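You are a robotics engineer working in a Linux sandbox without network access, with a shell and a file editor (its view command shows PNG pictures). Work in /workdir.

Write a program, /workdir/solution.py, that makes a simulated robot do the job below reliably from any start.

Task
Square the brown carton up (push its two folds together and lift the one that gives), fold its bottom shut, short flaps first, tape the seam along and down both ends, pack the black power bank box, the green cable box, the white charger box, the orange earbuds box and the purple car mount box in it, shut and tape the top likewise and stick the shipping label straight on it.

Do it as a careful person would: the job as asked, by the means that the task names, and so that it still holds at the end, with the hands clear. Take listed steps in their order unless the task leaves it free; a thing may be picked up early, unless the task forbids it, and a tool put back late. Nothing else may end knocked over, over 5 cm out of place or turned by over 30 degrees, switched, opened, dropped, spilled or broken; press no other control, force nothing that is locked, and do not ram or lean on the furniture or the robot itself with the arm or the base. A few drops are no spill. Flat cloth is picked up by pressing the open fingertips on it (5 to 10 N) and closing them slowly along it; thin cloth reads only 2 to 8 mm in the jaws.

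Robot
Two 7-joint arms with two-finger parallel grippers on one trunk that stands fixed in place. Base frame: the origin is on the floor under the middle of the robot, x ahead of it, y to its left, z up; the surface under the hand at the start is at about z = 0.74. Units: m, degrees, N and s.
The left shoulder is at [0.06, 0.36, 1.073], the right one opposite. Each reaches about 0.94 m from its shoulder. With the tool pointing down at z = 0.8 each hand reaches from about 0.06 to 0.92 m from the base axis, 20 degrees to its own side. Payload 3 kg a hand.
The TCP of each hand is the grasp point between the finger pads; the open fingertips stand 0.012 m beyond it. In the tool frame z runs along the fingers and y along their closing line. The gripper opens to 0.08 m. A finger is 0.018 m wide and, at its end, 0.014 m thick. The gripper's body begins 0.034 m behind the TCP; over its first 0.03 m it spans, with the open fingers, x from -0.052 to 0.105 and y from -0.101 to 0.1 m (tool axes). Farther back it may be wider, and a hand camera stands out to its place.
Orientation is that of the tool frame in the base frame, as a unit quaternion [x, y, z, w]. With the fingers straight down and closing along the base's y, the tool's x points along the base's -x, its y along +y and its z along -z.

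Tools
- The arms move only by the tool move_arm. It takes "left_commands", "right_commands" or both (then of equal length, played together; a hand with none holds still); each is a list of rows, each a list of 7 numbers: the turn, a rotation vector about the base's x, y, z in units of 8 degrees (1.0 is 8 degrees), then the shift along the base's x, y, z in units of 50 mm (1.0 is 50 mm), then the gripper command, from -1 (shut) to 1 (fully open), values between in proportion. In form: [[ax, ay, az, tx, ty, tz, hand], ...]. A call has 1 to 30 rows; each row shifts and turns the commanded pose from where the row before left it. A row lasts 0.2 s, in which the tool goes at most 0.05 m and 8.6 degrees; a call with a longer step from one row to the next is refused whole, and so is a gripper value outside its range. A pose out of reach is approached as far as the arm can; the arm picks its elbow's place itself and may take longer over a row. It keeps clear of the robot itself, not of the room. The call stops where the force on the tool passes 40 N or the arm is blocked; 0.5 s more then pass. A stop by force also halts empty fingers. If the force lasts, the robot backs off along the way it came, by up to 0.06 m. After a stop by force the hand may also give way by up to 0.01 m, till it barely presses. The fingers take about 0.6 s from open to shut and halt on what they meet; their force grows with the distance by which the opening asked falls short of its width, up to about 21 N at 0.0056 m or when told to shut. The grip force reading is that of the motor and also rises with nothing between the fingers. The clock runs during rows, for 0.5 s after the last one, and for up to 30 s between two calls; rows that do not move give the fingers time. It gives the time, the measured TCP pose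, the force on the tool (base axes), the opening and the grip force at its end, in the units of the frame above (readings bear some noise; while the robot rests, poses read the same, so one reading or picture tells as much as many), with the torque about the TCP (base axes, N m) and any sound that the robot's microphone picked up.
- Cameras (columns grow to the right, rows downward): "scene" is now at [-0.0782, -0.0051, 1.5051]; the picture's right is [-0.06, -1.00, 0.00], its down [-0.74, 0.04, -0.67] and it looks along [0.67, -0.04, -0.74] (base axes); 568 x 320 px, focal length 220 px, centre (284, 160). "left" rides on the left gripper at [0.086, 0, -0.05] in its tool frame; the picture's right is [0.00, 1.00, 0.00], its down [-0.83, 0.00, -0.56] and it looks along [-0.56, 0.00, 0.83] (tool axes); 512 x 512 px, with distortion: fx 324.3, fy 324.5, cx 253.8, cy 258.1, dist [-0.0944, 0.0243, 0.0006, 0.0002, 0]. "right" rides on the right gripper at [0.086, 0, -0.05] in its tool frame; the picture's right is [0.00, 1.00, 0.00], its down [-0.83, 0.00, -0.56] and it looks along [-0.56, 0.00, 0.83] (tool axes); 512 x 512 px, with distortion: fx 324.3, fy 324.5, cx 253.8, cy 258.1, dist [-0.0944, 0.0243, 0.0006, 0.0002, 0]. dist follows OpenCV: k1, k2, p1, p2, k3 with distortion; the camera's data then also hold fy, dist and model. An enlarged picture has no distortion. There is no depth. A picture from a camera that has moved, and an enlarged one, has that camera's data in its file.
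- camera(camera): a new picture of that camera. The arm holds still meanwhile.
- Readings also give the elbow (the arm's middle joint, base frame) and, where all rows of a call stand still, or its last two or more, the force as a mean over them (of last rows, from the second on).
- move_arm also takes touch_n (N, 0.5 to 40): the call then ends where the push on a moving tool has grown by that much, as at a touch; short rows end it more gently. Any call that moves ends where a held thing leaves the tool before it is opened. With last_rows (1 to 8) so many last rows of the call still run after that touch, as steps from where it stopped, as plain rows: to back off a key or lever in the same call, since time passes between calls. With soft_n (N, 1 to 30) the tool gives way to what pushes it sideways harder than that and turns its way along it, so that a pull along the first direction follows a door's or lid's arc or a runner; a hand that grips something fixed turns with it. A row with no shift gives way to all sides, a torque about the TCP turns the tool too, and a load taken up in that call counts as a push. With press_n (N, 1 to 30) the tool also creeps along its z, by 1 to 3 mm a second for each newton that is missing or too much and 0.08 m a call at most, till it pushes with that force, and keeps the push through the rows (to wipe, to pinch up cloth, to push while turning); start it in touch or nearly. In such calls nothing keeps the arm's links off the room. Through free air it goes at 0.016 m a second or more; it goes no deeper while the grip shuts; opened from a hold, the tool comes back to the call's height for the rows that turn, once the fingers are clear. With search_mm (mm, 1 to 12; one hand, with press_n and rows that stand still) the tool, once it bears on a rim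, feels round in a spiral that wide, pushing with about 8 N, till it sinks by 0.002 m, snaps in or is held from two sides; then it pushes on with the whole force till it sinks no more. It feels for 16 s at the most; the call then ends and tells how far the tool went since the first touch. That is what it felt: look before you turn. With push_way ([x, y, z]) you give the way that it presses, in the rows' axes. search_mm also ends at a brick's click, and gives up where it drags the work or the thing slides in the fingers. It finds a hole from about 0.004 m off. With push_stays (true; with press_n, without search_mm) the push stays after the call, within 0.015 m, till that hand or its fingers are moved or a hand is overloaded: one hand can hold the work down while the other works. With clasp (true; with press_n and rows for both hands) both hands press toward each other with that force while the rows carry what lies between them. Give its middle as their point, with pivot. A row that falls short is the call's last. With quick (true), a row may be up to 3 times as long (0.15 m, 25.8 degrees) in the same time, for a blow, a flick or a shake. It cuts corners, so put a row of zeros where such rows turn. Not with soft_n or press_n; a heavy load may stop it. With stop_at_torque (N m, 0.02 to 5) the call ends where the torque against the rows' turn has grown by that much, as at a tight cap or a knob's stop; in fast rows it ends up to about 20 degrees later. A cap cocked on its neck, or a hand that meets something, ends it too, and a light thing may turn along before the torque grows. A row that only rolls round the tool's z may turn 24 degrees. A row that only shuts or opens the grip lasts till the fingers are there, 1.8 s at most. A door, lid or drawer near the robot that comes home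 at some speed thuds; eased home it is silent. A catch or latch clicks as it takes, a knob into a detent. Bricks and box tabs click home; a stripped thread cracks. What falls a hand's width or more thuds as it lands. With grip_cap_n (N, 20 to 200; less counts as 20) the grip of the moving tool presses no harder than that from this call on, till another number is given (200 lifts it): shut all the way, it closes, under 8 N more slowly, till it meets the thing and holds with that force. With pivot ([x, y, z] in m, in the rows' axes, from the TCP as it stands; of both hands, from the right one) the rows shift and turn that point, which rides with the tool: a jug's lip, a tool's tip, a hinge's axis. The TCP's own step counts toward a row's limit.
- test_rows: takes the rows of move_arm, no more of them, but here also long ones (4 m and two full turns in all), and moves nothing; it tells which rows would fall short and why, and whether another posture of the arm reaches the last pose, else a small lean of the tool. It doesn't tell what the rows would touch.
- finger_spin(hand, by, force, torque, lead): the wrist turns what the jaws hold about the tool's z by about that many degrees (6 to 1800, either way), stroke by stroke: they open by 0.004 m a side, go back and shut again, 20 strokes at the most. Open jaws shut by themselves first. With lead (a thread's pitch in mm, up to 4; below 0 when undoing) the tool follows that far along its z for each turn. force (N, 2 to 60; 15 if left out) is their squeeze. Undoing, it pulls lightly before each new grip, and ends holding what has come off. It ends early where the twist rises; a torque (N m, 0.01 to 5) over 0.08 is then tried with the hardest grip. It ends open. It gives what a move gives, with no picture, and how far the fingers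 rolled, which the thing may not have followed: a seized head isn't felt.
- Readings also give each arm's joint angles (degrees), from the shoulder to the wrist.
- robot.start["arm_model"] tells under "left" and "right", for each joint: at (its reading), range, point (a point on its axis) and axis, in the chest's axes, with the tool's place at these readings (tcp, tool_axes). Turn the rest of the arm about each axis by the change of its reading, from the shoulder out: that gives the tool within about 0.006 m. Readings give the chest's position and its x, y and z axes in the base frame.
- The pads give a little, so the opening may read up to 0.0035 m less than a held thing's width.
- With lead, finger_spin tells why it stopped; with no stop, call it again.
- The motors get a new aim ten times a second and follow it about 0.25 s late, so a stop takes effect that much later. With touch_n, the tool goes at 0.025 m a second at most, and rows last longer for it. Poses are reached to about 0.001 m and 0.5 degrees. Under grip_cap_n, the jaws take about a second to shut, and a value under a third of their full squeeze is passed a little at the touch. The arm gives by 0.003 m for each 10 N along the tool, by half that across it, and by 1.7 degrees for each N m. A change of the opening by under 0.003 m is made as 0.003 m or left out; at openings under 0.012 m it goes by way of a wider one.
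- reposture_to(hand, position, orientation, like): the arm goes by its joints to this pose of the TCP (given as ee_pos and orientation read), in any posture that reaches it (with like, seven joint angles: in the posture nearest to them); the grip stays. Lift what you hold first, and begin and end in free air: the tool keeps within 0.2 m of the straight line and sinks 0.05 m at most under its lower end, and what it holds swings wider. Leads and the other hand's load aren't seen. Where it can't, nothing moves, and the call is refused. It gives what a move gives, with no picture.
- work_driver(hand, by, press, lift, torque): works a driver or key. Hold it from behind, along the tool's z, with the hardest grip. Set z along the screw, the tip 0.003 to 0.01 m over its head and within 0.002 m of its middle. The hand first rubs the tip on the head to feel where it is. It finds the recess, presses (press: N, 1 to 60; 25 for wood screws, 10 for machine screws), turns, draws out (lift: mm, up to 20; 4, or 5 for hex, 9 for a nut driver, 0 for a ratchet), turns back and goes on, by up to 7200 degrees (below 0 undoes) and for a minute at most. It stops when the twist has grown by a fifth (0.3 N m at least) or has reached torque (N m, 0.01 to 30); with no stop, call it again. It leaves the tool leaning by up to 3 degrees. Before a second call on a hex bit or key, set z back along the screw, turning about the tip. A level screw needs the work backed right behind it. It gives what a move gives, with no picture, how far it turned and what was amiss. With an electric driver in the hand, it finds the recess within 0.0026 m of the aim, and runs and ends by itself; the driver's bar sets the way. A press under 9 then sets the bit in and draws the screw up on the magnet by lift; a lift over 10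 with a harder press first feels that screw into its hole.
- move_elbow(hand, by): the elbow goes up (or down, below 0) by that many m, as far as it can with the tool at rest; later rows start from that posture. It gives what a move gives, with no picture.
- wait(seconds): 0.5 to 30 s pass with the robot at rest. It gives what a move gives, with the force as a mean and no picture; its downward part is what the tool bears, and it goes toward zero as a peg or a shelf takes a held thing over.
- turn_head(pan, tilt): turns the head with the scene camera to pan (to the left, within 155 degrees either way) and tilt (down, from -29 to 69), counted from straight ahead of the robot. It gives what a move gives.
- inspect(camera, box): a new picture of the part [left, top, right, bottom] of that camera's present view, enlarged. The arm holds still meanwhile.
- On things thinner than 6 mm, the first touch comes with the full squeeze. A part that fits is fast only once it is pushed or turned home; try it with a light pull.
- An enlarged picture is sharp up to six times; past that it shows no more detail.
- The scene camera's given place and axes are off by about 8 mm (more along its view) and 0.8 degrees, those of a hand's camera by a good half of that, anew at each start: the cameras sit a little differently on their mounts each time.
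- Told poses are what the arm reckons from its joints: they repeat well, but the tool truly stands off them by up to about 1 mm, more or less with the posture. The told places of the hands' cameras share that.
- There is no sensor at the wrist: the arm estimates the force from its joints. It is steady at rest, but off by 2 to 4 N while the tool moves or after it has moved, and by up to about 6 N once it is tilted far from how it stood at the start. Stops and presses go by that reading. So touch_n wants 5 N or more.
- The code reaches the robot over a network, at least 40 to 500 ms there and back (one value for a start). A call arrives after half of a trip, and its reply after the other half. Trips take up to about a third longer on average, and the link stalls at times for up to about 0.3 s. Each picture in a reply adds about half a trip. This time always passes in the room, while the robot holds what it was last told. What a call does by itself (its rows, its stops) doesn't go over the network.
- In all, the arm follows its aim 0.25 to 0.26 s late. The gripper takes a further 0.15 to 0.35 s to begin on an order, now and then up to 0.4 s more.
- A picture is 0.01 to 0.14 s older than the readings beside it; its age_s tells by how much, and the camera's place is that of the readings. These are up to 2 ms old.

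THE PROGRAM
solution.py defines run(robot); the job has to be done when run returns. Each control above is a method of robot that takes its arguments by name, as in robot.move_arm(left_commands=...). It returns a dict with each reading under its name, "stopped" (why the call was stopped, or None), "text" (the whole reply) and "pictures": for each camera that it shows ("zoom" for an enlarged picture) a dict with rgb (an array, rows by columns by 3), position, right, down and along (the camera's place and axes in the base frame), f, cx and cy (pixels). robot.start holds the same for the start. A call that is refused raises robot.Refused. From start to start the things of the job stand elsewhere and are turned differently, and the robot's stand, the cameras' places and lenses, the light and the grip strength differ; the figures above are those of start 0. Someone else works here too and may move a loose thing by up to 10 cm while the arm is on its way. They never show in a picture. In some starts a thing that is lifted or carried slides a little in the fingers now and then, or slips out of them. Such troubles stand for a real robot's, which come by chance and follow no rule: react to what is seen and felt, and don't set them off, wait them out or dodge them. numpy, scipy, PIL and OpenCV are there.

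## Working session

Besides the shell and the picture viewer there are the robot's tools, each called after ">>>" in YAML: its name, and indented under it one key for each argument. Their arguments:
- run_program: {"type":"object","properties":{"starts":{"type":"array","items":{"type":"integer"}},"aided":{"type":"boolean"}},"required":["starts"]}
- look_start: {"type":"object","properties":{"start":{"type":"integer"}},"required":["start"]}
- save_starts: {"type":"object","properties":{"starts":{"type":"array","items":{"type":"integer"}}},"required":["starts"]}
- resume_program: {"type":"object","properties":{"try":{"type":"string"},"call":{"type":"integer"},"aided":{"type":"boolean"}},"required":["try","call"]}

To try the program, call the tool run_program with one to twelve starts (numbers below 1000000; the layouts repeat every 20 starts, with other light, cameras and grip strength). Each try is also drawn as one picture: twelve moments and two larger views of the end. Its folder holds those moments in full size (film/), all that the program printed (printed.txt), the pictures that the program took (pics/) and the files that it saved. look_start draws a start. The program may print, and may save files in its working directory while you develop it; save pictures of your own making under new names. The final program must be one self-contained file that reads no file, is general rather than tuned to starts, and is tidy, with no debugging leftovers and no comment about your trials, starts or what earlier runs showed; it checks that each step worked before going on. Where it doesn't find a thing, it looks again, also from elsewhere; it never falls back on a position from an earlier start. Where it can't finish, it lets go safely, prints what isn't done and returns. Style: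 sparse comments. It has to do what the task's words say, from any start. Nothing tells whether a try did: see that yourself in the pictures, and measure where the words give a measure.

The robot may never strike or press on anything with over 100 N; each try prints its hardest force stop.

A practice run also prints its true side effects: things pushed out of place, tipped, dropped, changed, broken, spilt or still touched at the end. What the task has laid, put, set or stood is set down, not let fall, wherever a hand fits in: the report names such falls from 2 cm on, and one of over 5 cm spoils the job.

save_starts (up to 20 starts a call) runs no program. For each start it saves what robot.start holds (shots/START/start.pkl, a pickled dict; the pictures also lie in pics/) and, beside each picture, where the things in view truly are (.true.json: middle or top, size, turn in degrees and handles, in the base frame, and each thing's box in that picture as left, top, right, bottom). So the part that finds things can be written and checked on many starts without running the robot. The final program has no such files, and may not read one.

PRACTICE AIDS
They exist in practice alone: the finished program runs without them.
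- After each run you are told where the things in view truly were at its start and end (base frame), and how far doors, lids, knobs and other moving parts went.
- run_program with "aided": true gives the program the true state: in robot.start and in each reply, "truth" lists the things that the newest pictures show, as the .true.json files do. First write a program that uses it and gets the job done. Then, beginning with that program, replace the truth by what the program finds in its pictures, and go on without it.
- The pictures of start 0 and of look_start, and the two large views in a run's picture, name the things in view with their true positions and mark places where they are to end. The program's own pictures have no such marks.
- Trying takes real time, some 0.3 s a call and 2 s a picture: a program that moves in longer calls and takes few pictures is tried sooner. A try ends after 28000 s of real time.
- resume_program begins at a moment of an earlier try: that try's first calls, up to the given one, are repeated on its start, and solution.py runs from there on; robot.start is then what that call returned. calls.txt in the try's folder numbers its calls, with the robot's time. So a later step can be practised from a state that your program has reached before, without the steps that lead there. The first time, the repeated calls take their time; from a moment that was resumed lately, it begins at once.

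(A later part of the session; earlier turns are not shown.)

```bash
cd /workdir; sed -n 1,400p dev/p3_job.py
```

```text
from p2_vision import *

SKEW = -10  # the carton's turn while it is folded, packed and taped at its far end
PITCH = 27  # the lean of the hand that packs
# for each box: the hand's roll when it lets go, the height of what it is laid on, and how far under its top it is held
STOWAGE = dict(black=(22, 0.006, 0.003), green=(-18, 0.008, 0), white=(0, -0.003, 0.003), orange=(22, 0.028, 0.003), purple=(0, 0.03, 0.003))


def persist(step, recover, tries=3):
    for trial in range(tries):
        try:
            if trial:
                recover()
            return step()
        except Stuck as why:
            if trial == tries - 1:
                raise
            print(f'Trying again: {why}')


class Job(Eyes):
    def __init__(self, robot):
        super().__init__(robot)
        self.taken, self.mark = {}, np.zeros(6)

    def local(self, T, d):
        return shifted(T, self.K[:3, :3] @ d)

    def squeeze(self, across):
        return (self.load('left') - self.load('right')) @ across / 2

    def station(self, z):
        """Where the carton is worked on: clear of the leaflet, and with its far end in reach."""
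        return flat(min(self.edge + 0.12, 0.58) - 0.015 * (z < TABLE + 0.12), self.lane, z, SKEW)

    def step_back(self, *expected):
        self.withdraw(*HANDS)
        self.see_carton(*expected)

    def seize(self, h, thing, hold, opening, over):
        """Hovers over a thing, makes sure of its place and shuts the hand on it."""
        tried = pose()
        for trial in range(6):
            place, aimed, wrong = thing.place, hold(thing.place), False
            self.go(**{h: shifted(aimed, 0.078 * Z)}, over=over, grip={h: opening})
            found = self.find(thing, h)
            grasp = min(hold(found), found @ inv(place) @ aimed, key=lambda T: apart(T, aimed)[1])
            if close(grasp, aimed, 0.03, 15) and close(self.cmd[h], aimed, 0.1, 15):
                self.one(h, shifted(grasp, 0.05 * Z), speed=0.1, rest=1)
                if self.feel(h, grasp, 9 + 2 * trial) > 0.007:
                    opening = max(opening - 0.01, sum(thing.width()) + 0.007)
                elif close(grasp, tried, 0.004, 3) or self.is_still_there(thing, h):
                    self.move(grip={h: 0}, rest=4, grip_cap_n=200)
                    if self.holds(h, *thing.width()):
                        return grasp
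                    wrong = self.gap(h) > 0.01
                    self.grip(**{h: opening}, rest=2)
                self.one(h, shifted(grasp, 0.078 * Z), speed=0.1)
                tried = grasp
            if wrong:
                break
        raise Stuck(f'the hand does not get round the {thing.name}')

    def put_back(self, h):
        """Sets what a hand holds down where it was taken."""
        spot = self.taken.pop(h)
        self.feel(h, raised(self.cmd[h], 1.0), 20)
        self.go(**{h: shifted(spot, 0.04 * Z)}, over=1.0)
        self.feel(h, spot, 9)
        self.grip(**{h: self.gap(h) + 0.02}, rest=2)

    def let_go(self):
        for h in list(self.taken):
            with suppress(Stuck):
                self.put_back(h)
        for step in (self.return_gun, partial(self.park, 'right'), partial(self.withdraw, 'left')):
            with suppress(Stuck):
                step()

    # ---- squaring up

    def centre_blank(self):
        def press(s, C, z):
            return C @ pose([0, -0.075 + s * 0.12, z + 0.0235 - 0.0015 * s], aim(-Z, s * Y))

        goal = flat(self.edge + 0.13, self.bound - 0.148, TABLE, 0)
        self.go(*[press(s, self.blank.place, 0.1) for s in SIDES], over=0.95, grip=dict(left=0.04, right=0.04))
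        for trial in range(5):
            C = self.see(self.blank, *HANDS, half=0.22)
            if close(C, goal, 0.005 + 0.002 * trial, 2):
                return
            self.pairs(press, (C, 0.1), (C, 0.012), speed=0.15, free=True)
            self.pairs(press, (C, -0.003), speed=0.04, rest=2)
            self.pairs(press, *[(between(C, goal, t), -0.003) for t in (0.25, 0.5, 0.75, 1)], speed=0.06, rest=1)
            self.pairs(press, (goal, 0.1), free=True)
            self.blank.place = goal
        raise Stuck('the flat carton does not slide to a free place')

    def open_blank(self):
        self.centre_blank()
        C, tight = self.blank.place, -0.001

        def folds(s, opened, rolled, slid=0, out=0, up=0):
            """A finger's side on one of the two folds, while the tube opens and rolls over its right fold."""
            if s > 0:
                p = [0, 0.218 * cosd(rolled), 0.218 * sind(rolled) + 0.004]
                tilt, deep = max(0, opened - rolled - 37), 0.0095
            else:
                p = [0, -0.149 * cosd(opened - rolled), 0.149 * sind(opened - rolled) + 0.003]
                tilt = np.interp(opened, [10, 30], [-6, 0]) + max(0, rolled - 35)
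                deep = np.interp(opened, [14, 45], [0.0115, 0.006])
            p = np.add(p, [-0.01, -0.108 + 0.127 * slid + s * (out + tight * (opened < 65)), up])
            return C @ pose(p, turn(X, -s * tilt) @ aim(-Z, s * Y)) @ pose([0.009, 0, -deep])

        self.pairs(folds, (0, 0, 0, 0.01, 0.07), (0, 0, 0, 0.01, 0.012), speed=0.15, free=True)
        self.pairs(folds, (0, 0, 0, 0.01), (0, 0), speed=0.03, rest=2)
        while (lack := 8.5 - self.squeeze(C[:3, 1])) > 1.2 and tight > -0.006:
            tight -= min(lack / 2700, 0.002)
            self.pairs(folds, (0, 0), speed=0.03, rest=2)
        self.pairs(folds, (8, 8), (14, 11), (22, 13), speed=0.04, rest=2)
        for step in ((30, 15), (38, 17), (45, 19), (53, 22), (60, 24)):
            if self.squeeze(C[:3, 1]) < 4:
                raise Stuck('the fingers slid off the folds')
            self.pairs(folds, step, speed=0.02, rest=2)
        self.pairs(folds, (70, 27), (80, 30), (90, 34), (98, 38, 0.1), (106, 43, 0.2), (114, 48, 0.3), (122, 53, 0.4),
                   (130, 57, 0.5), (134, 60, 0.5), speed=0.065, rest=20)
        self.pairs(folds, (125, 63, 0.6), (115, 67, 0.7), (105, 71, 0.85), (96, 74, 1), (88, 76, 1), speed=0.07, rest=1)
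        self.move(shifted(self.cmd['left'], 0.05 * Y), shifted(self.cmd['right'], -0.03 * Y), speed=0.04)
        self.move(shifted(self.cmd['left'], [0, 0.04, 0.02]), shifted(self.cmd['right'], [0, -0.01, 0.14]), free=True)
        return self.see_tube(C @ pose([0, -0.061, END]))

    @staticmethod
    def clasp(s, frame, grasp, out):
        """A hand whose fingertips meet a long wall."""
        x, z, roll, pitch = grasp
        return frame @ pose([x, s * (SIDE + out), z], turn(Y, roll) @ turn(X, s * pitch) @ aim(-s * Y, Z)) @ TIP

    def tumble(self, begin, end, grasp, reach, lift):
        """Clasps the carton and turns it a quarter round its short axis, top away from the robot."""
        def way(t):
            T = between(begin, end, t)
            T[2, 3] = TABLE + reach[0] * cosd(90 * t) + reach[1] * sind(90 * t) + lift
            return T @ pose(R=turn(Y, 90 * t))

        self.pairs(self.clasp, (begin, grasp, 0.022), speed=0.1, free=True)
        self.pairs(self.clasp, (begin, grasp, 0.004), speed=0.05)
        for out in (-0.005, -0.007, -0.009):
            self.pairs(self.clasp, (begin, grasp, out), speed=0.02, rest=2)
            if self.squeeze(begin[:3, 1]) > 6:
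                break
        else:
            raise Stuck('the carton is not between the hands')
        final = end @ pose(R=turn(Y, 90))
        self.pairs(self.clasp, *[(way(t), grasp, out) for t in np.linspace(0, 1, 13)], speed=0.1, rest=1)
        self.pairs(self.clasp, (final, grasp, out), speed=0.03, rest=2)
        self.pairs(self.clasp, (final, grasp, 0.035), speed=0.04, free=True)

    def leave_folds(self):
        for h, s in zip(HANDS, SIDES):
            self.feel(h, shifted(self.tcp(h), s * 0.02 * Y), 20)
        self.withdraw(*HANDS)

    def square_up(self):
        tube, grasp = persist(self.open_blank, self.leave_folds), (-0.005, 0.045, -90, 0)
        near = [self.clasp(1, tube, grasp, 0.11), self.clasp(-1, tube, grasp, 0.03)]
        self.move(*[[shifted(T, 0.05 * Z), T] for T in near], grip=dict(left=0.06, right=0.06))
        end = self.station(TABLE + 0.127)
        self.tumble(tube, end, grasp, (END, 0.127), 0.015)
        self.K, self.flaps = end @ pose(0.05 * Z), [0, 0, 0, 0]
        self.see_carton()

    # ---- folding

    def fold_shorts(self):
        def hand(s, x, z):
            lean = about(np.array([-s * (x - 0.047), 0, z]), Y, -7 if s > 0 else 2)
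            return self.K @ lean @ pose([-s * x, 0, z], aim(-Z, s * Y)) @ TIP

        self.go(*[hand(s, 0.142, 0.103) for s in SIDES], over=self.K[2, 3] + 0.143, grip=dict(left=0, right=0))
        self.pairs(hand, (0.142, 0.06), (0.131, 0.06), speed=0.1)
        for gap in (0.03, 0.055, 0.08):
            self.grip(left=gap, right=gap)
        self.pairs(hand, (0.121, 0.044), (0.116, 0.029), (0.116, 0.009), (0.12, 0.001), (0.127, -0.004), (0.127, -0.018),
                   speed=0.06, rest=12)
        self.pairs(hand, (0.127, 0.1))
        self.move(*[self.local(self.cmd[h], [s * 0.06, s * 0.17, 0.02]) for h, s in zip(HANDS, SIDES)], free=True)
        self.see_carton(*self.flaps[:2], 64, 64)
        if min(self.flaps[2:]) < 45:
            raise Stuck('a short flap stays up')

    def fold_longs(self):
        """Ends with the left hand holding both long flaps down."""
        def tips(z):
            return self.K @ pose([0, 0.04, z], aim(-Z, Y)) @ TIP

        def right(a, lift=0, r=0.0725):
            off = np.interp(a, [35, 50, 60, 70, 80, 90], [0, 0.002, 0.0036, 0.006, 0.007, 0.003])
            tilt = np.interp(a, [0, 35, 50, 60, 70, 80, 90], [12, 34, 38, 42, 45, 48, 50])
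            p = [0.085, r * sind(a) - off * cosd(a) - HINGE, r * cosd(a) + off * sind(a) + lift]
            return self.K @ pose(p, aim([0, sind(tilt), -cosd(tilt)], -Y)) @ TIP

        def left(a, lift=0):
            r = np.interp(a, [50, 90], [0.0725, 0.077])
            return self.K @ pose([-0.07, HINGE - r * sind(a), r * cosd(a) + lift], DOWN) @ TIP

        rest = self.flaps[1] - 1
        self.go(self.local(tips(0.12), 0.13 * Y), self.local(right(rest, 0.05), -0.1 * Y), grip=dict(left=0.08, right=0))
        if rest < 30:
            # the short flaps have to be held level while the first long one passes over their edges
            self.move(tips(0.1), right(rest, 0.03), free=True)
            self.move([tips(0.04), tips(-0.007)], speed=0.08, rest=2)
            self.move(right=[right(a) for a in np.linspace(rest, 35, 9)], speed=0.04, rest=1)
            self.move([tips(0.01), self.local(tips(0.1), [-0.04, 0.003, 0]), self.local(tips(0.1), [-0.06, 0.12, 0.01])])
        else:
            self.move(right=right(rest, 0.03), free=True)
        self.move(right=[right(a) for a in np.linspace(max(rest, 40), 90, 11)] + [right(90, r=0.066)], speed=0.05, rest=1)
        self.go(self.local(left(self.flaps[0], 0.035), 0.1 * Y), grip=dict(left=0))
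        self.move(left(self.flaps[0], 0.035), free=True)
        self.see_carton(self.flaps[0], 90, 90, 90)
        rest = self.flaps[0]
        self.move([left(rest, 0.015)] + [left(a) for a in np.linspace(rest, 84, 13)] + [left(90, 0.002)], speed=0.045, rest=1)
        self.grip(left=0.02, rest=2)
        self.cmd['left'] = self.tcp('left')
        self.bear('left', left(90, 0.001), -Z, 10)
        self.move(right=[self.local(self.cmd['right'], d) for d in ([0, -0.02, 0.03], [0, -0.15, 0.09])], speed=0.15, free=True)
        self.see_carton(90, 90)
        if min(self.flaps[:2]) < 75:
            raise Stuck('a long flap stays up')

    def shut_longs(self):
        persist(self.fold_longs, partial(self.step_back, 55, 55))

    def shut_bottom(self):
        persist(self.fold_shorts, self.step_back)
        self.shut_longs()

    def shut_top(self):
        persist(self.fold_shorts, self.step_back)
        persist(self.unsplay, self.step_back)
        self.shut_longs()

    # ---- taping

    def rolling(self, x, z, lean, twist=0, frame=None, droop=None):
        """The TCP for a roller at x, z, a handle that leans toward +x, and a gun that has twisted so far in the jaws."""
        R = np.column_stack([-Z, X, -Y]) @ turn(Z, -lean)
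        G = (self.K if frame is None else frame) @ pose([x, 0, z], R) @ pose(-ROLLER)
        return G @ about(self.held, Z, -twist) @ self.in_hand(droop)

    def carry(self, goal):
        """Brings the gun to a pose, low over the table."""
        gun = pieces_of([solid for sag in (0, 20) for solid in gun_model(inv(self.in_hand(self.droop + sag)))])
        body = pieces_of([block(pose(), (-0.05, 0.03), (-0.103, 0.103), (-0.11, -0.034)), disc(pose(), 0, 0, 0.035, (-0.28, -0.2))])
        way = [shifted(T, Z * max(0, TABLE + 0.02 - at(T, gun)[..., 2].min(), TABLE + 0.095 - at(T, body)[..., 2].min()))
               for T in self.swing('right', goal, 0)[1:-1]]
        self.move(right=way, free=True, grip_cap_n=200)

    def on_gun(self, G, roll, droop):
        return G @ pose(self.held, turn(X, roll) @ self.in_hand(droop)[:3, :3])

    def room(self, T, gap=0.055, others=()):
        """How far the right hand at T stays from what stands round it."""
        hand = pieces_of(hand_model(T, gap) + [block(T, (-0.052, 0.11), (-0.02, 0.02), (-0.085, -0.044))])
        carton, feeder = slab(self.K, (2 * SIDE, 2 * END, 0.2)), slab(self.label.place @ pose(0.026 * X), (0.118, 0.12, 0.08))
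        leaflet = block(pose([self.edge + 0.42, 0, TABLE], turn(Y, 15)), (0, 0.1), (-0.5, 0.5), (0, 0.28))
        things = [carton, feeder, leaflet, *hand_model(self.tcp('left'), self.gap('left')), *others]
        return min(clearance(hand, things), hand[..., 2].min() - TABLE)

    def roomiest(self, poses, others=()):
        """The first of these poses that the right hand reaches with room to spare, else the one with the most room."""
        ranked = sorted(poses, key=lambda T: -min(self.room(T, 0.078, others), 0.004))
        handy = (T for T in ranked[:24] if all(self.arms['right'].reaches(P, 12) for P in (raised(T, 0.95), T)))
        return next(handy, ranked[0])

    def hold_gun(self, G):
        """The grasp for taping; where the gun lies badly for that, any that gets round its roll or its handle."""
        usual, roll = self.on_gun(G, -10, -9), Gun.roll(G)
        if not roll and self.room(usual) > -0.005 and self.arms['right'].reaches(usual):
            return usual
        spots = [(u, -0.0165, up) for u in (-0.033, -0.068, -0.085, -0.1, -0.12)[bool(roll):] for up in (0, 0.01)]
        ways = product([(0.036, 0.0095, 0.034)] * (abs(roll) == 90) + spots, (0, 20, -25), (0, -12, 12), (0, 180))
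        return self.roomiest([G @ pose([u, v, 0], turn(X, -roll) @ turn(X, lean) @ turn(Y, -droop)) @ pose(up * Z, turn(Z, side) @ DOWN)
                              for (u, v, up), droop, lean, side in ways], fallen_gun_model(G))

    def right_gun(self, G, grasp):
        """Turns a gun that lies badly round in free air, tips it toward its proper side over its place and lets it go."""
        roll, home, clear = Gun.roll(G), self.gun.home, [0.55, -0.38, 1.03]
        ways = product(np.arange(0.005, 0.17, 0.015), (0, 30, -30, 70, -70), (0, 0.03, -0.03, 0.06), (80, -80) if abs(roll) > 90 else (0.45 * roll,))
        spot = self.roomiest([home @ pose([0, aside, up], turn(Z, swerve) @ turn(X, tip)) @ inv(flat(*G[:3, 3], yaw_of(G)) @ pose(R=turn(X, roll))) @ grasp
                              for up, swerve, aside, tip in ways])
        for T in (raised(grasp, 0.95), pose(clear, grasp[:3, :3]), pose(clear, spot[:3, :3]), raised(spot, 0.98)):
            with suppress(Stuck):
                self.go(right=T, speed=0.15)
        self.feel('right', shifted(self.cmd['right'], (spot - self.cmd['right'])[2, 3] * Z), 12)
        self.gun.place = home
        self.grip(right=0.078, rest=4)
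        self.feel('right', self.cmd['right'] @ pose(-0.07 * Z), 20)
        self.park('right')

    def lift_gun(self):
        self.held, self.droop = np.array([-0.033, -0.0165, 0.001]), -9
        for _ in range(4):
            grasp = self.seize('right', self.gun, self.hold_gun, 0.078 if Gun.roll(self.gun.place) else 0.055, 0.95)
            G = self.gun.place
            if close(grasp, self.on_gun(G, -10, -9), 0.001, 1):
                self.move(right=shifted(self.on_gun(G, 0, -9), 0.08 * Z), speed=0.06, rest=1)
                if not close(G, self.gun.home, 0.12, 40):
                    self.go(right=shifted(self.on_gun(self.gun.home, 0, -9), 0.1 * Z), over=1.0)
                return
            self.right_gun(G, grasp)
            self.find(self.gun, 'right')
        raise Stuck('the tape gun cannot be picked up')

    def take_gun(self):
        self.park('right')
        self.lift_gun()
        spot = flat(np.clip(self.gun.home[0, 3], 0.52, 0.6), self.gun.home[1, 3] - 0.02, TABLE, -45)

        def stand(z, droop):
            return self.rolling(0, 0, -10, frame=spot @ pose(z * Z, turn(X, -22)), droop=droop)

        self.carry(stand(0.06, 0))
        self.see_held_gun()
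        for _ in range(3):
            if self.droop < -4:
                break
            # the gun sags in the jaws: stand it on its roller and turn the hand back
            self.move(right=stand(0.032, self.droop), speed=0.1, free=True)
            self.bear('right', stand(0.018, self.droop), -Z, 8)
            pressed = self.cmd['right'] @ inv(stand(0, self.droop))
            self.move(right=pressed @ stand(0, -8), spin=25, rest=2, grip_cap_n=22)
            self.move(right=stand(0.06, -8), speed=0.06, free=True, grip_cap_n=200)
            self.droop = -9
            self.see_held_gun()
        self.carry(self.local(self.rolling(END + 0.026, -0.04, 45), -0.14 * Y))
        self.see_held_gun()
        if self.held[0] < -0.053:
            raise Stuck('the tape gun has slid in the jaws')

    def return_gun(self):
        if not self.holds('right', 0.027, 0.014):
            return self.withdraw('right')
        spot = raised(shifted(self.on_gun(self.gun.home, -5, 0), 0.005 * Z), TABLE + 0.039)
        if at(inv(self.K), self.cmd['right'][:3, 3])[1] > -0.1:
            self.feel('right', self.local(self.cmd['right'], 0.015 * turn(Y, self.mark[2]) @ Z), 25)
            self.move(right=raised(self.cmd['right'], self.K[2, 3] + 0.22), grip_cap_n=200)
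            self.move(right=self.local(self.cmd['right'], [0.1 * (self.mark[0] < 0), -0.15, 0.03]))
        self.carry(shifted(spot, 0.08 * Z))
        self.move(right=shifted(spot, 0.04 * Z), speed=0.1, rest=1)
        self.feel('right', spot, 15)
        self.gun.place = self.gun.home
        self.grip(right=0.05, rest=3)
        self.move(right=shifted(spot, 0.1 * Z), speed=0.1, free=True)

    def stow_gun(self):
        """Sees to it that the gun lies where it was, also after it has slipped from the hand."""
        for _ in range(4):
            with suppress(Stuck):
                self.return_gun()
                if close(self.find(self.gun, 'right'), self.gun.home, 0.02, 12):
                    return self.park('right')
                self.lift_gun()
        print('The tape gun is not back in its place.')
        self.park('right')

    def track(self, *marks, speed=0.035):
        """Leads the roller through marks: x and z on the carton, its normal there, lean, twist and clearance."""
        way = []
        for mark in marks:
            a, b = self.mark, np.r_[mark, [0] * (6 - len(mark))]
            n = int(max(abs(b - a)[2] / 15, abs(b - a)[3] / 5)) + 1
            for x, z, normal, lean, twist, clear in np.linspace(a, b, n + 1)[1:]:
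                way.append(self.rolling(x + (0.01 + clear) * sind(normal), z + (0.01 + clear) * cosd(normal), lean, twist))
            self.mark = b
        self.move(right=way, speed=speed, spin=26, rest=2)
        return self.heard

    def twist(self):
        return max(0, self.gap('right') - self.slack) / 0.00031

    def land(self, *mark):
        """Sets the roller firmly on the flaps; the gun may sit deeper in the jaws than it looks."""
        self.track(mark)
        for _ in range(3):
            if self.load('right')[2] < 5:
                self.held[0] += 0.0015
                self.track(mark)

    def hear_tape(self, heard, part):
        """Tape rips off the roll, except where some lies already."""
        if 'rip' not in heard and part not in self.laid:
            raise Stuck(f'no tape comes off on the {part}')
        self.laid.add(part)

    def tape_far_end(self):
        self.mark = np.array([END, -0.058, 90, 45, 0, 0.016])
        start = self.rolling(END + 0.026, -0.058, 45)
        self.move(right=[raised(start, self.cmd['right'][2, 3]), start], speed=0.12, free=True, grip_cap_n=22)
        self.slack = self.gap('right')
        for twist in np.arange(2, 9):
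```

```bash
cd /workdir; sed -n 401,766p dev/p3_job.py
```

```text
            self.track((END, -0.058, 90, 45, twist))
            if self.twist() > 1:
                break
        for _ in range(3):
            twist += 1.5
            if self.track((END, -0.04, 90, 45, twist)).strip().endswith('rip'):
                break
            self.track((END, -0.058, 90, 45, twist + 1))
        self.hear_tape(self.heard + self.track((END, TOP, 90, 40, twist + 2.5)), 'far wall')
        self.track((END, TOP, 90, 35, twist + 2.5, 0.002), (END, TOP, 30, 25, 2, 0.012), (END - 0.007, TOP, 0, 25, 0, 0.014))
        self.settle('right')
        self.see_held_gun(0.001)
        twist = self.twist()
        self.track((END - 0.007, TOP, 0, 25, twist, 0.012))
        self.land(END - 0.007, TOP, 0, 25, twist, -0.002)
        heard = self.track((END - 0.025, TOP, 0, 25, -2, -0.001)) + self.track((0.03, TOP, 0, 22, -3.5))
        self.track((0.03, TOP, 0, 22, -3.5, 0.004), (0.036, TOP, 0, 20, 0, 0.012))
        self.hear_tape(heard, 'flaps')

    def press_seam(self, x=-0.07):
        hold = self.K @ pose([x, 0, 0], DOWN) @ TIP
        self.go(shifted(hold, 0.014 * Z))
        self.move(grip=dict(left=0.06), rest=2, free=True)
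        self.bear('left', hold, -Z, 12)

    def slide(self, goal, *hands):
        """Drags the carton by the left hand's press on it."""
        way = [between(self.K, goal, t) @ inv(self.K) for t in (0.33, 0.67, 1)]
        self.move(**{h: [T @ self.cmd[h] for T in way] for h in hands}, speed=0.06, rest=2)
        self.K = goal

    def side_press(self, z):
        return self.K @ pose([0, 0.06, z + 0.005], aim([0, -sind(25), -cosd(25)], Y)) @ TIP

    def make_room(self):
        """Slides the half-taped carton away from the trunk and moves the left hand off the seam."""
        self.press_seam()
        self.slide(flat(min(0.62, self.edge + 0.275), min(0.07, self.bound - 0.12), self.K[2, 3], 0), *HANDS)
        self.move([shifted(self.cmd['left'], 0.04 * Z), self.local(self.cmd['left'], [0, 0.13, 0.04])])
        self.go(self.local(self.side_press(0.04), [-0.03, 0.07, 0]), grip=dict(left=0.07))
        self.see_carton()
        self.move(self.side_press(0.015), speed=0.12, free=True)
        self.bear('left', self.side_press(0), -Z, 14)
        self.settle('right')
        self.see_held_gun()

    def tape_near_end(self):
        self.track((0.05, TOP, 0, 22, 0, 0.012))
        self.land(0.05, TOP, 0, 22, -2.5)
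        self.track((-0.095, TOP, 0, 25, -4))
        self.track((-END, TOP, 0, 22, -4.3), (-END, TOP, -45, 8, -5.3), (-END, TOP, -90, -8, -6.3))
        heard = self.track((-END, -0.005, -90, -22, -7), (-END, -0.012, -90, -38, -7.7))
        heard += self.track((-END, -0.022, -90, -60, -8.7), (-END, -0.032, -90, -66, -9.7))
        if 'rip' not in heard:
            # the tape has lost the wall at the corner: roll it on again
            self.track((-END, -0.032, -90, -76, -11), (-END, -0.012, -90, -76, -11.5))
            self.track((-END, -0.032, -90, -72, -12))
        self.track((-END, -0.06, -90, -62, -12))
        for lean in (-52, -47, -43, -39, -35):
            if 'snap' in self.track((-END, -0.06, -90, lean, -12)):
                break
        self.move(right=[self.rolling(-0.15, -0.055, -40, -6), self.rolling(-0.15, 0.04, -35, -6)], speed=0.1, free=True, grip_cap_n=200)
        self.mark[2] = 0

    def begin_seam(self):
        if not close(self.K, self.station(self.K[2, 3]), 0.03, 8):
            self.slide(self.station(self.K[2, 3]), 'left')
            self.see_carton()
        self.take_gun()
        self.tape_far_end()

    def start_over(self):
        self.return_gun()
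        self.park('right')
        self.find(self.gun, 'right')
        self.see_carton()
        if self.load('left')[2] < 4 or abs(at(inv(self.K), self.tcp('left')[:3, 3])[1]) > 0.012:
            self.step_back(55, 55)
            self.shut_longs()

    def fetch_back(self):
        """Drags the shut carton to the station by its far half, since a pull at the near end would tip it."""
        for _ in range(3):
            if not close(self.K, self.station(self.K[2, 3]), 0.012, 4):
                self.press_seam(0.05)
                self.slide(self.station(self.K[2, 3]), 'left')
                self.move(shifted(self.cmd['left'], 0.04 * Z))
                self.see_carton()
        self.press_seam()

    def seal(self):
        """Tapes the seam that the left hand holds shut; does it over if the tape does not show all along."""
        self.laid = set()
        for trial in range(3):
            persist(self.begin_seam, self.start_over, 7)
            try:
                self.make_room()
                self.tape_near_end()
            except Stuck as why:
                print(f'Taping was cut short: {why}')
            self.stow_gun()
            self.withdraw('left')
            shut, spots = self.see_tape()
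            if all(spots[:-1] if trial and shut else spots):
                return
            if trial < 2:
                (self.fetch_back if shut else self.shut_longs)()
        raise Stuck('the tape does not lie all along the seam')

    # ---- packing

    def flip(self):
        def stand_on_end():
            begin, grasp = self.K @ pose(-0.05 * Z), (-0.06, 0.008, -20, 0)
            self.go(*[self.clasp(s, begin, grasp, 0.05) for s in SIDES], over=1.0, grip=dict(left=0.06, right=0.06))
            self.tumble(begin, middle, grasp, (0.127, END), 0.012)

        if not close(self.gun.place, self.gun.home, 0.12, 181):
            raise Stuck('the tape gun lies in the way')
        middle, end = flat(self.edge + 0.2, self.lane, TABLE + END, 0), self.station(TABLE + 0.0525)
        persist(stand_on_end, self.step_back)
        self.pairs(self.clasp, *[(middle, (-0.06 * t, 0.06 - 0.01 * t, 70 - 160 * t, 8 * t), 0.035) for t in np.linspace(0, 1, 5)])
        self.tumble(middle, end, (-0.06, 0.05, -90, 8), (END, 0.0525), 0.012)
        self.move(*[self.local(self.cmd[h], [0, s * 0.03, 0.15]) for h, s in zip(HANDS, SIDES)], free=True)
        self.K, self.flaps = end @ pose(0.0505 * Z), [0, 0, 0, 0]
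        self.see_carton()
        persist(self.splay, partial(self.step_back, -20, -20))

    def splay(self):
        def hand(s, a, lift=0):
            r, tilt = 0.062, np.interp(a, [-18, 0, 40], [17, 10, 0])
            p = [0, s * (0.068 + r * sind(a) - 0.002 * cosd(a)), r * cosd(a) + 0.002 * sind(a) + lift]
            return self.K @ pose(p, turn(X, -s * tilt) @ aim(-Z, s * Y)) @ TIP

        self.go(*[hand(s, -18, 0.045) for s in SIDES], over=0.98, grip=dict(left=0.06, right=0.06))
        self.pairs(hand, (-18,), speed=0.1)
        self.pairs(hand, *[(a,) for a in range(-10, 71, 10)], speed=0.05, rest=5)
        self.pairs(hand, (35, 0.01), (30, 0.07), speed=0.1)
        self.park(*HANDS)
        self.see_carton(-34, -34)
        if max(self.flaps[:2]) > -22:
            raise Stuck('a long flap stays in the way')

    def in_carton(self, roll, z):
        return self.K @ pose([0.064 * sind(roll), 0.018, z - 0.095], turn(Y, -roll) @ turn(X, PITCH) @ aim(-Z, Y))

    def bring_home(self, box, size):
        """Takes a box wherever the fingers fit in and sets it down where it stood at first."""
        B, z = box.place, self.mat.z + size[2]
        others = [slab(other.place, other.size) for other in self.boxes[self.boxes.index(box) + 1:]] + [slab(self.K, (0.24, 0.24, 0.1))]
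        ways = [(B @ flat(0, 0, -0.002, yaw) @ pose(along * size[1 - k] * X, DOWN), size[k] + 0.012) for along in (0, 0.3, -0.3)
                for k, yaw in ((0, 0), (0, 180), (1, 90), (1, -90)) if size[k] < 0.066 and sind(yaw_of(B) + yaw + 135) >= 0]
        grasp, opening = max(ways, key=lambda way: min(clearance(pieces_of(hand_model(*way)), others), 0.005))
        self.go(shifted(grasp, 0.04 * Z), over=0.985, grip=dict(left=opening))
        if self.feel('left', grasp, 9) < 0.01:
            self.grip(left=0, rest=4)
            ends = [flat(*box.home[:2, 3], z, yaw_of(box.home) + yaw) for yaw in (0, 180)]
            box.place = min(ends, key=lambda T: apart(T @ inv(B) @ grasp, pose(R=turn(Z, -45) @ DOWN))[1])
            spot = box.place @ inv(B) @ grasp
            self.go(shifted(spot, 0.03 * Z), over=0.985)
            self.feel('left', spot, 9)
            self.grip(left=opening, rest=2)

    def sort_out(self, box):
        """Frees a box that lies hemmed in, and pushes one over that has landed on a narrow side."""
        scan = self.scan('left', box.place[:3, 3])
        B, score, stance = max(((*stance.within(*scan), stance) for stance in [box, *box.tipped()]), key=lambda f: f[1])
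        if not close(box.take(B, score), flat(*box.home[:2, 3], B[2, 3], yaw_of(B)), 0.015, 1):
            self.bring_home(box, stance.size)
        if stance is not box:
            B = box.place
            top, way = pose(B[:3, 3], aim(-Z, Y)) @ TIP, B[:3, 1] * np.sign(B[:3, 1] @ (B - self.mat.place)[:3, 3])
            self.move(raised(self.cmd['left'], 0.9))
            self.go(shifted(top, 0.03 * Z - 0.04 * way), grip=dict(left=0))
            self.move([shifted(top, k * way - 0.007 * Z) for k in (-0.04, 0.01)], speed=0.04)
            box.place = shifted(B, way * stance.size[2] * 0.8 - Z * (stance.size[2] - box.size[2]))
        self.move(raised(self.cmd['left'], 0.985), free=True)

    def fetch(self, box):
        far = 1 if box.place[0, 3] > 0.6 else -1

        def hold(B):
            B = B @ flat(0, 0, -STOWAGE[box.colour][2], 180 * (B[0, 0] < 0))
            ways = [B @ pose(R=turn(Y, -s * PITCH) @ aim(-Z, s * X)) for s in (far, -far)]
            return next(filter(self.arms['left'].reaches, ways), ways[0])

        def take():
            self.go(raised(hold(box.place), 0.985), over=0.985, grip=dict(left=0.08))
            return self.seize('left', box, hold, 0.08, 0)

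        self.taken['left'] = grasp = persist(take, partial(self.sort_out, box))
        self.move(shifted(grasp, 0.03 * Z), speed=0.08)
        self.go(self.local(self.in_carton(0, 0.25), 0.2 * Y), over=0.985)
        self.straighten('left', 25)

    def stow(self, box, anyhow):
        """Lays the held box in its place; with anyhow, also on top of what lies there."""
        (width, _, height), (roll, level, deep), known = box.size, STOWAGE[box.colour], (self.K, self.flaps)
        self.move(self.in_carton(0, 0.23), free=True)
        with suppress(Stuck):
            self.see_carton(hands=['left'])
        if close(known[0], self.K, 0.007, 3):
            self.K, self.flaps = known  # the box in the hand makes this look the rougher one
        if not self.holds('left', width):
            raise Stuck(f'the {box.name} has left the hand')
        z = level + (height - deep) * cosd(roll) + width / 2 * abs(sind(roll))
        self.move([self.in_carton(0, 0.23), self.in_carton(0, z + 0.045)], speed=0.12)
        self.move([self.in_carton(roll * k, z + 0.045 - 0.025 * k) for k in (0.33, 0.67, 1)], speed=0.05, spin=25, rest=1)
        short = self.feel('left', self.in_carton(roll, z), 7)
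        if short > (0.094 - level - height if anyhow else 0.016):
            raise Stuck(f'something is in the way of the {box.name}')
        self.grip(left=0.08 if roll else width + 0.012, rest=1)
        self.taken.clear()
        if roll:
            self.move([self.in_carton(roll * k, level + height + 0.033 + short * anyhow) for k in (1, 0.5, 0)], speed=0.06, spin=25)
        if roll and short <= 0.016:
            self.push_aside(box)
        else:
            self.move(self.in_carton(0, 0.23), speed=0.15, free=True)

    def push_aside(self, box):
        """The hand's body keeps it from the end walls, so opening jaws push a box there."""
        roll, level, _ = STOWAGE[box.colour]
        back, low = -np.sign(roll) * 10, level + 0.03 if level > 0.02 else 0.027
        self.grip(left=0)
        self.move([self.in_carton(back, level + box.size[2] + 0.025), self.in_carton(back, low), self.in_carton(0, low)], speed=0.05)
        for gap in (0.022, 0.044, 0.066):
            self.grip(left=gap)
        self.move(self.in_carton(0, 0.23), grip=dict(left=0.05), speed=0.15, free=True)

    def regrip(self, box):
        """Takes up a box that has slipped into the middle of the carton."""
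        width, _, height = box.size
        top = height + (0.028 if STOWAGE[box.colour][1] > 0.02 else -0.003)
        for opening in (width + 0.016, 0.08):
            self.move(self.in_carton(0, top + 0.05), grip=dict(left=opening), speed=0.12, free=True)
            if self.feel('left', self.in_carton(0, top), 7) < 0.011:
                self.grip(left=0, rest=4)
                if not self.holds('left', width):
                    self.grip(left=self.gap('left') + 0.008, rest=2)
            self.move(self.in_carton(0, top + 0.05), speed=0.06)
            if self.holds('left', width):
                return

    def pack(self, box):
        for trial in range(6):
            try:
                if not self.holds('left', box.size[0]):
                    self.fetch(box)
                self.stow(box, trial > 1)
                if self.see_inside(box) is not None:
                    return
            except Stuck as why:
                print(f'Packing was cut short: {why}')
                if self.after_mishap(box):
                    return
        raise Stuck(f'the {box.name} is not in the carton')

    def after_mishap(self, box):
        """Gets ready for another go at a box; tells if it has got into the carton all the same."""
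        self.feel('left', raised(self.cmd['left'], 0.985), 30)
        if self.holds('left', box.size[0]):
            self.go(self.local(self.in_carton(0, 0.25), 0.2 * Y))
            self.see_carton()
            return False
        self.taken.clear()
        self.go(self.in_carton(0, 0.23), over=0.985, grip=dict(left=0.05))
        x = self.see_inside(box)
        if x is None:
            return False
        with suppress(Stuck):
            self.regrip(box)
            if not self.holds('left', box.size[0]) and x * np.sign(STOWAGE[box.colour][0]) > 0.012:
                self.push_aside(box)
        self.move(raised(self.cmd['left'], self.in_carton(0, 0.23)[2, 3]), speed=0.15, free=True)
        return not self.holds('left', box.size[0])

    def unsplay(self):
        def hand(s, y, z, tilt=10):
            return self.K @ pose([0, s * y, z], turn(X, -s * tilt) @ aim(-Z, s * Y)) @ TIP

        def under(s, t, out=0, up=0):
            """The fingers' sides on a flap's edge, a share t of the way up."""
            a = np.interp(t, [0, 1], [8 - self.flaps[s < 0], 25])
            return hand(s, HINGE + 0.0755 * sind(a) + out, 0.0755 * cosd(a) + up, max(10, a - 28)) @ pose([0.009, 0, 0.014])

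        self.flaps[:2] = -95, -95  # fetching a box from under a flap may have bent it far out
        self.see_carton(-25, -25)
        self.go(*[under(s, 0, 0.02, 0.06) for s in SIDES], over=0.98, grip=dict(left=0.06, right=0.06))
        self.pairs(under, (0, 0.02), (0,), speed=0.1)
        self.pairs(under, (0.33,), (0.67,), (1,), speed=0.05)
        self.pairs(hand, (0.088, 0.05), (0.079, 0.05), speed=0.04, rest=5)
        self.pairs(hand, (0.12, 0.05), (0.13, 0.12), speed=0.1, free=True)
        self.see_carton(-7, -7)
        if min(self.flaps[:2]) < -22:
            raise Stuck('a long flap stays splayed')

    # ---- labelling

    @staticmethod
    def pinch(frame, y, z, pitch):
        return frame @ pose([-0.05, y, z], aim([0, cosd(pitch), -sind(pitch)], -X))

    def take_label(self):
        self.move(right=pose([0.45, -0.5, 1.1], DOWN), grip=dict(right=0.04))
        L = self.see(self.label, 'right', half=0.12)
        self.repose('right', self.pinch(L, -0.08, 0.12, 35), [-40, 20, 0, 120, 35, 90, -70])
        self.move(right=self.pinch(L, -0.08, 0.001, 35), free=True)
        L = self.see(self.label, 'right', half=0.12)
        self.move(right=[self.pinch(L, -0.08, 0.001, 35), self.pinch(L, -0.031, 0.001, 35), self.pinch(L, -0.031, 0.011, 31)],
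                  speed=0.04, rest=1)
        self.move(grip=dict(right=0), rest=3, grip_cap_n=22)
        self.taken['right'] = self.cmd['right']
        self.move(right=self.pinch(L, -0.031, 0.06, 25), speed=0.04)
        self.move(right=self.pinch(L, -0.031, 0.14, 6), speed=0.1, rest=1)

    def stick_label(self):
        S = self.K @ pose([0, -0.036, TOP])

        def thumb(x, z):
            return S @ pose([x, 0, z], DOWN) @ TIP

        def offer():
            self.take_label()
            self.move(right=[self.pinch(S, -0.06, 0.11, 6), self.pinch(S, -0.031, 0.05, 6)], free=True)
            self.go(thumb(0.04, 0.11), over=0.98, grip=dict(left=0.04))
            return S @ inv(self.see_held_label(S))

        F = persist(offer, self.let_go)
        self.move(right=[self.pinch(F, -0.031, 0.05, 6), self.pinch(F, -0.031, 0.025, 6)], speed=0.03, rest=1)
        self.move(thumb(0.04, 0.012), speed=0.1)
        self.bear('left', thumb(0.04, 0), -Z, 8)
        down = at(inv(S), self.cmd['left'][:3, 3])[2] - 0.012
        self.taken.clear()
        self.move(right=self.pinch(F, -0.031, 0.031, 6), grip=dict(right=0.012), speed=0.01, rest=2)
        self.move(right=self.pinch(F, -0.065, 0.031, 6), speed=0.03, rest=1)
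        self.move(right=self.pinch(F, -0.17, 0.1, 10))
        for gap, spots in ((0.04, (0.046, 0.023, 0, -0.023, -0.046)), (0.012, (-0.046, -0.015, 0.015, 0.046))):
            self.move(shifted(self.cmd['left'], 0.012 * Z), speed=0.06)
            self.grip(left=gap)
            for x in spots:
                self.move([thumb(x, 0.01), thumb(x, down)], speed=0.05, rest=2)
                self.move(thumb(x, 0.01), speed=0.06)
        self.move(thumb(0.03, 0.16), grip=dict(left=0.08), free=True)
        self.see_stuck_label(S)
        self.park(*HANDS)

    def steps(self):
        return [('finding the things', self.survey), ('squaring the carton up', self.square_up),
                ('folding its bottom shut', self.shut_bottom), ('taping its bottom', self.seal), ('turning it upright', self.flip),
                *[(f'packing the {box.name}', partial(self.pack, box)) for box in self.boxes],
                ('folding its top shut', self.shut_top), ('taping its top', self.seal), ('sticking the label on', self.stick_label)]


def run(robot):
    job = Job(robot)
    steps = job.steps()
    while steps:
        try:
            steps[0][1]()
        except (Stuck, ValueError, cv2.error) as why:
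            job.let_go()
            print(f'Stopped: {why}. Not done: {", ".join(what for what, _ in steps)}.')
            return
        steps.pop(0)
    print('The carton is packed, taped and labelled.')
```

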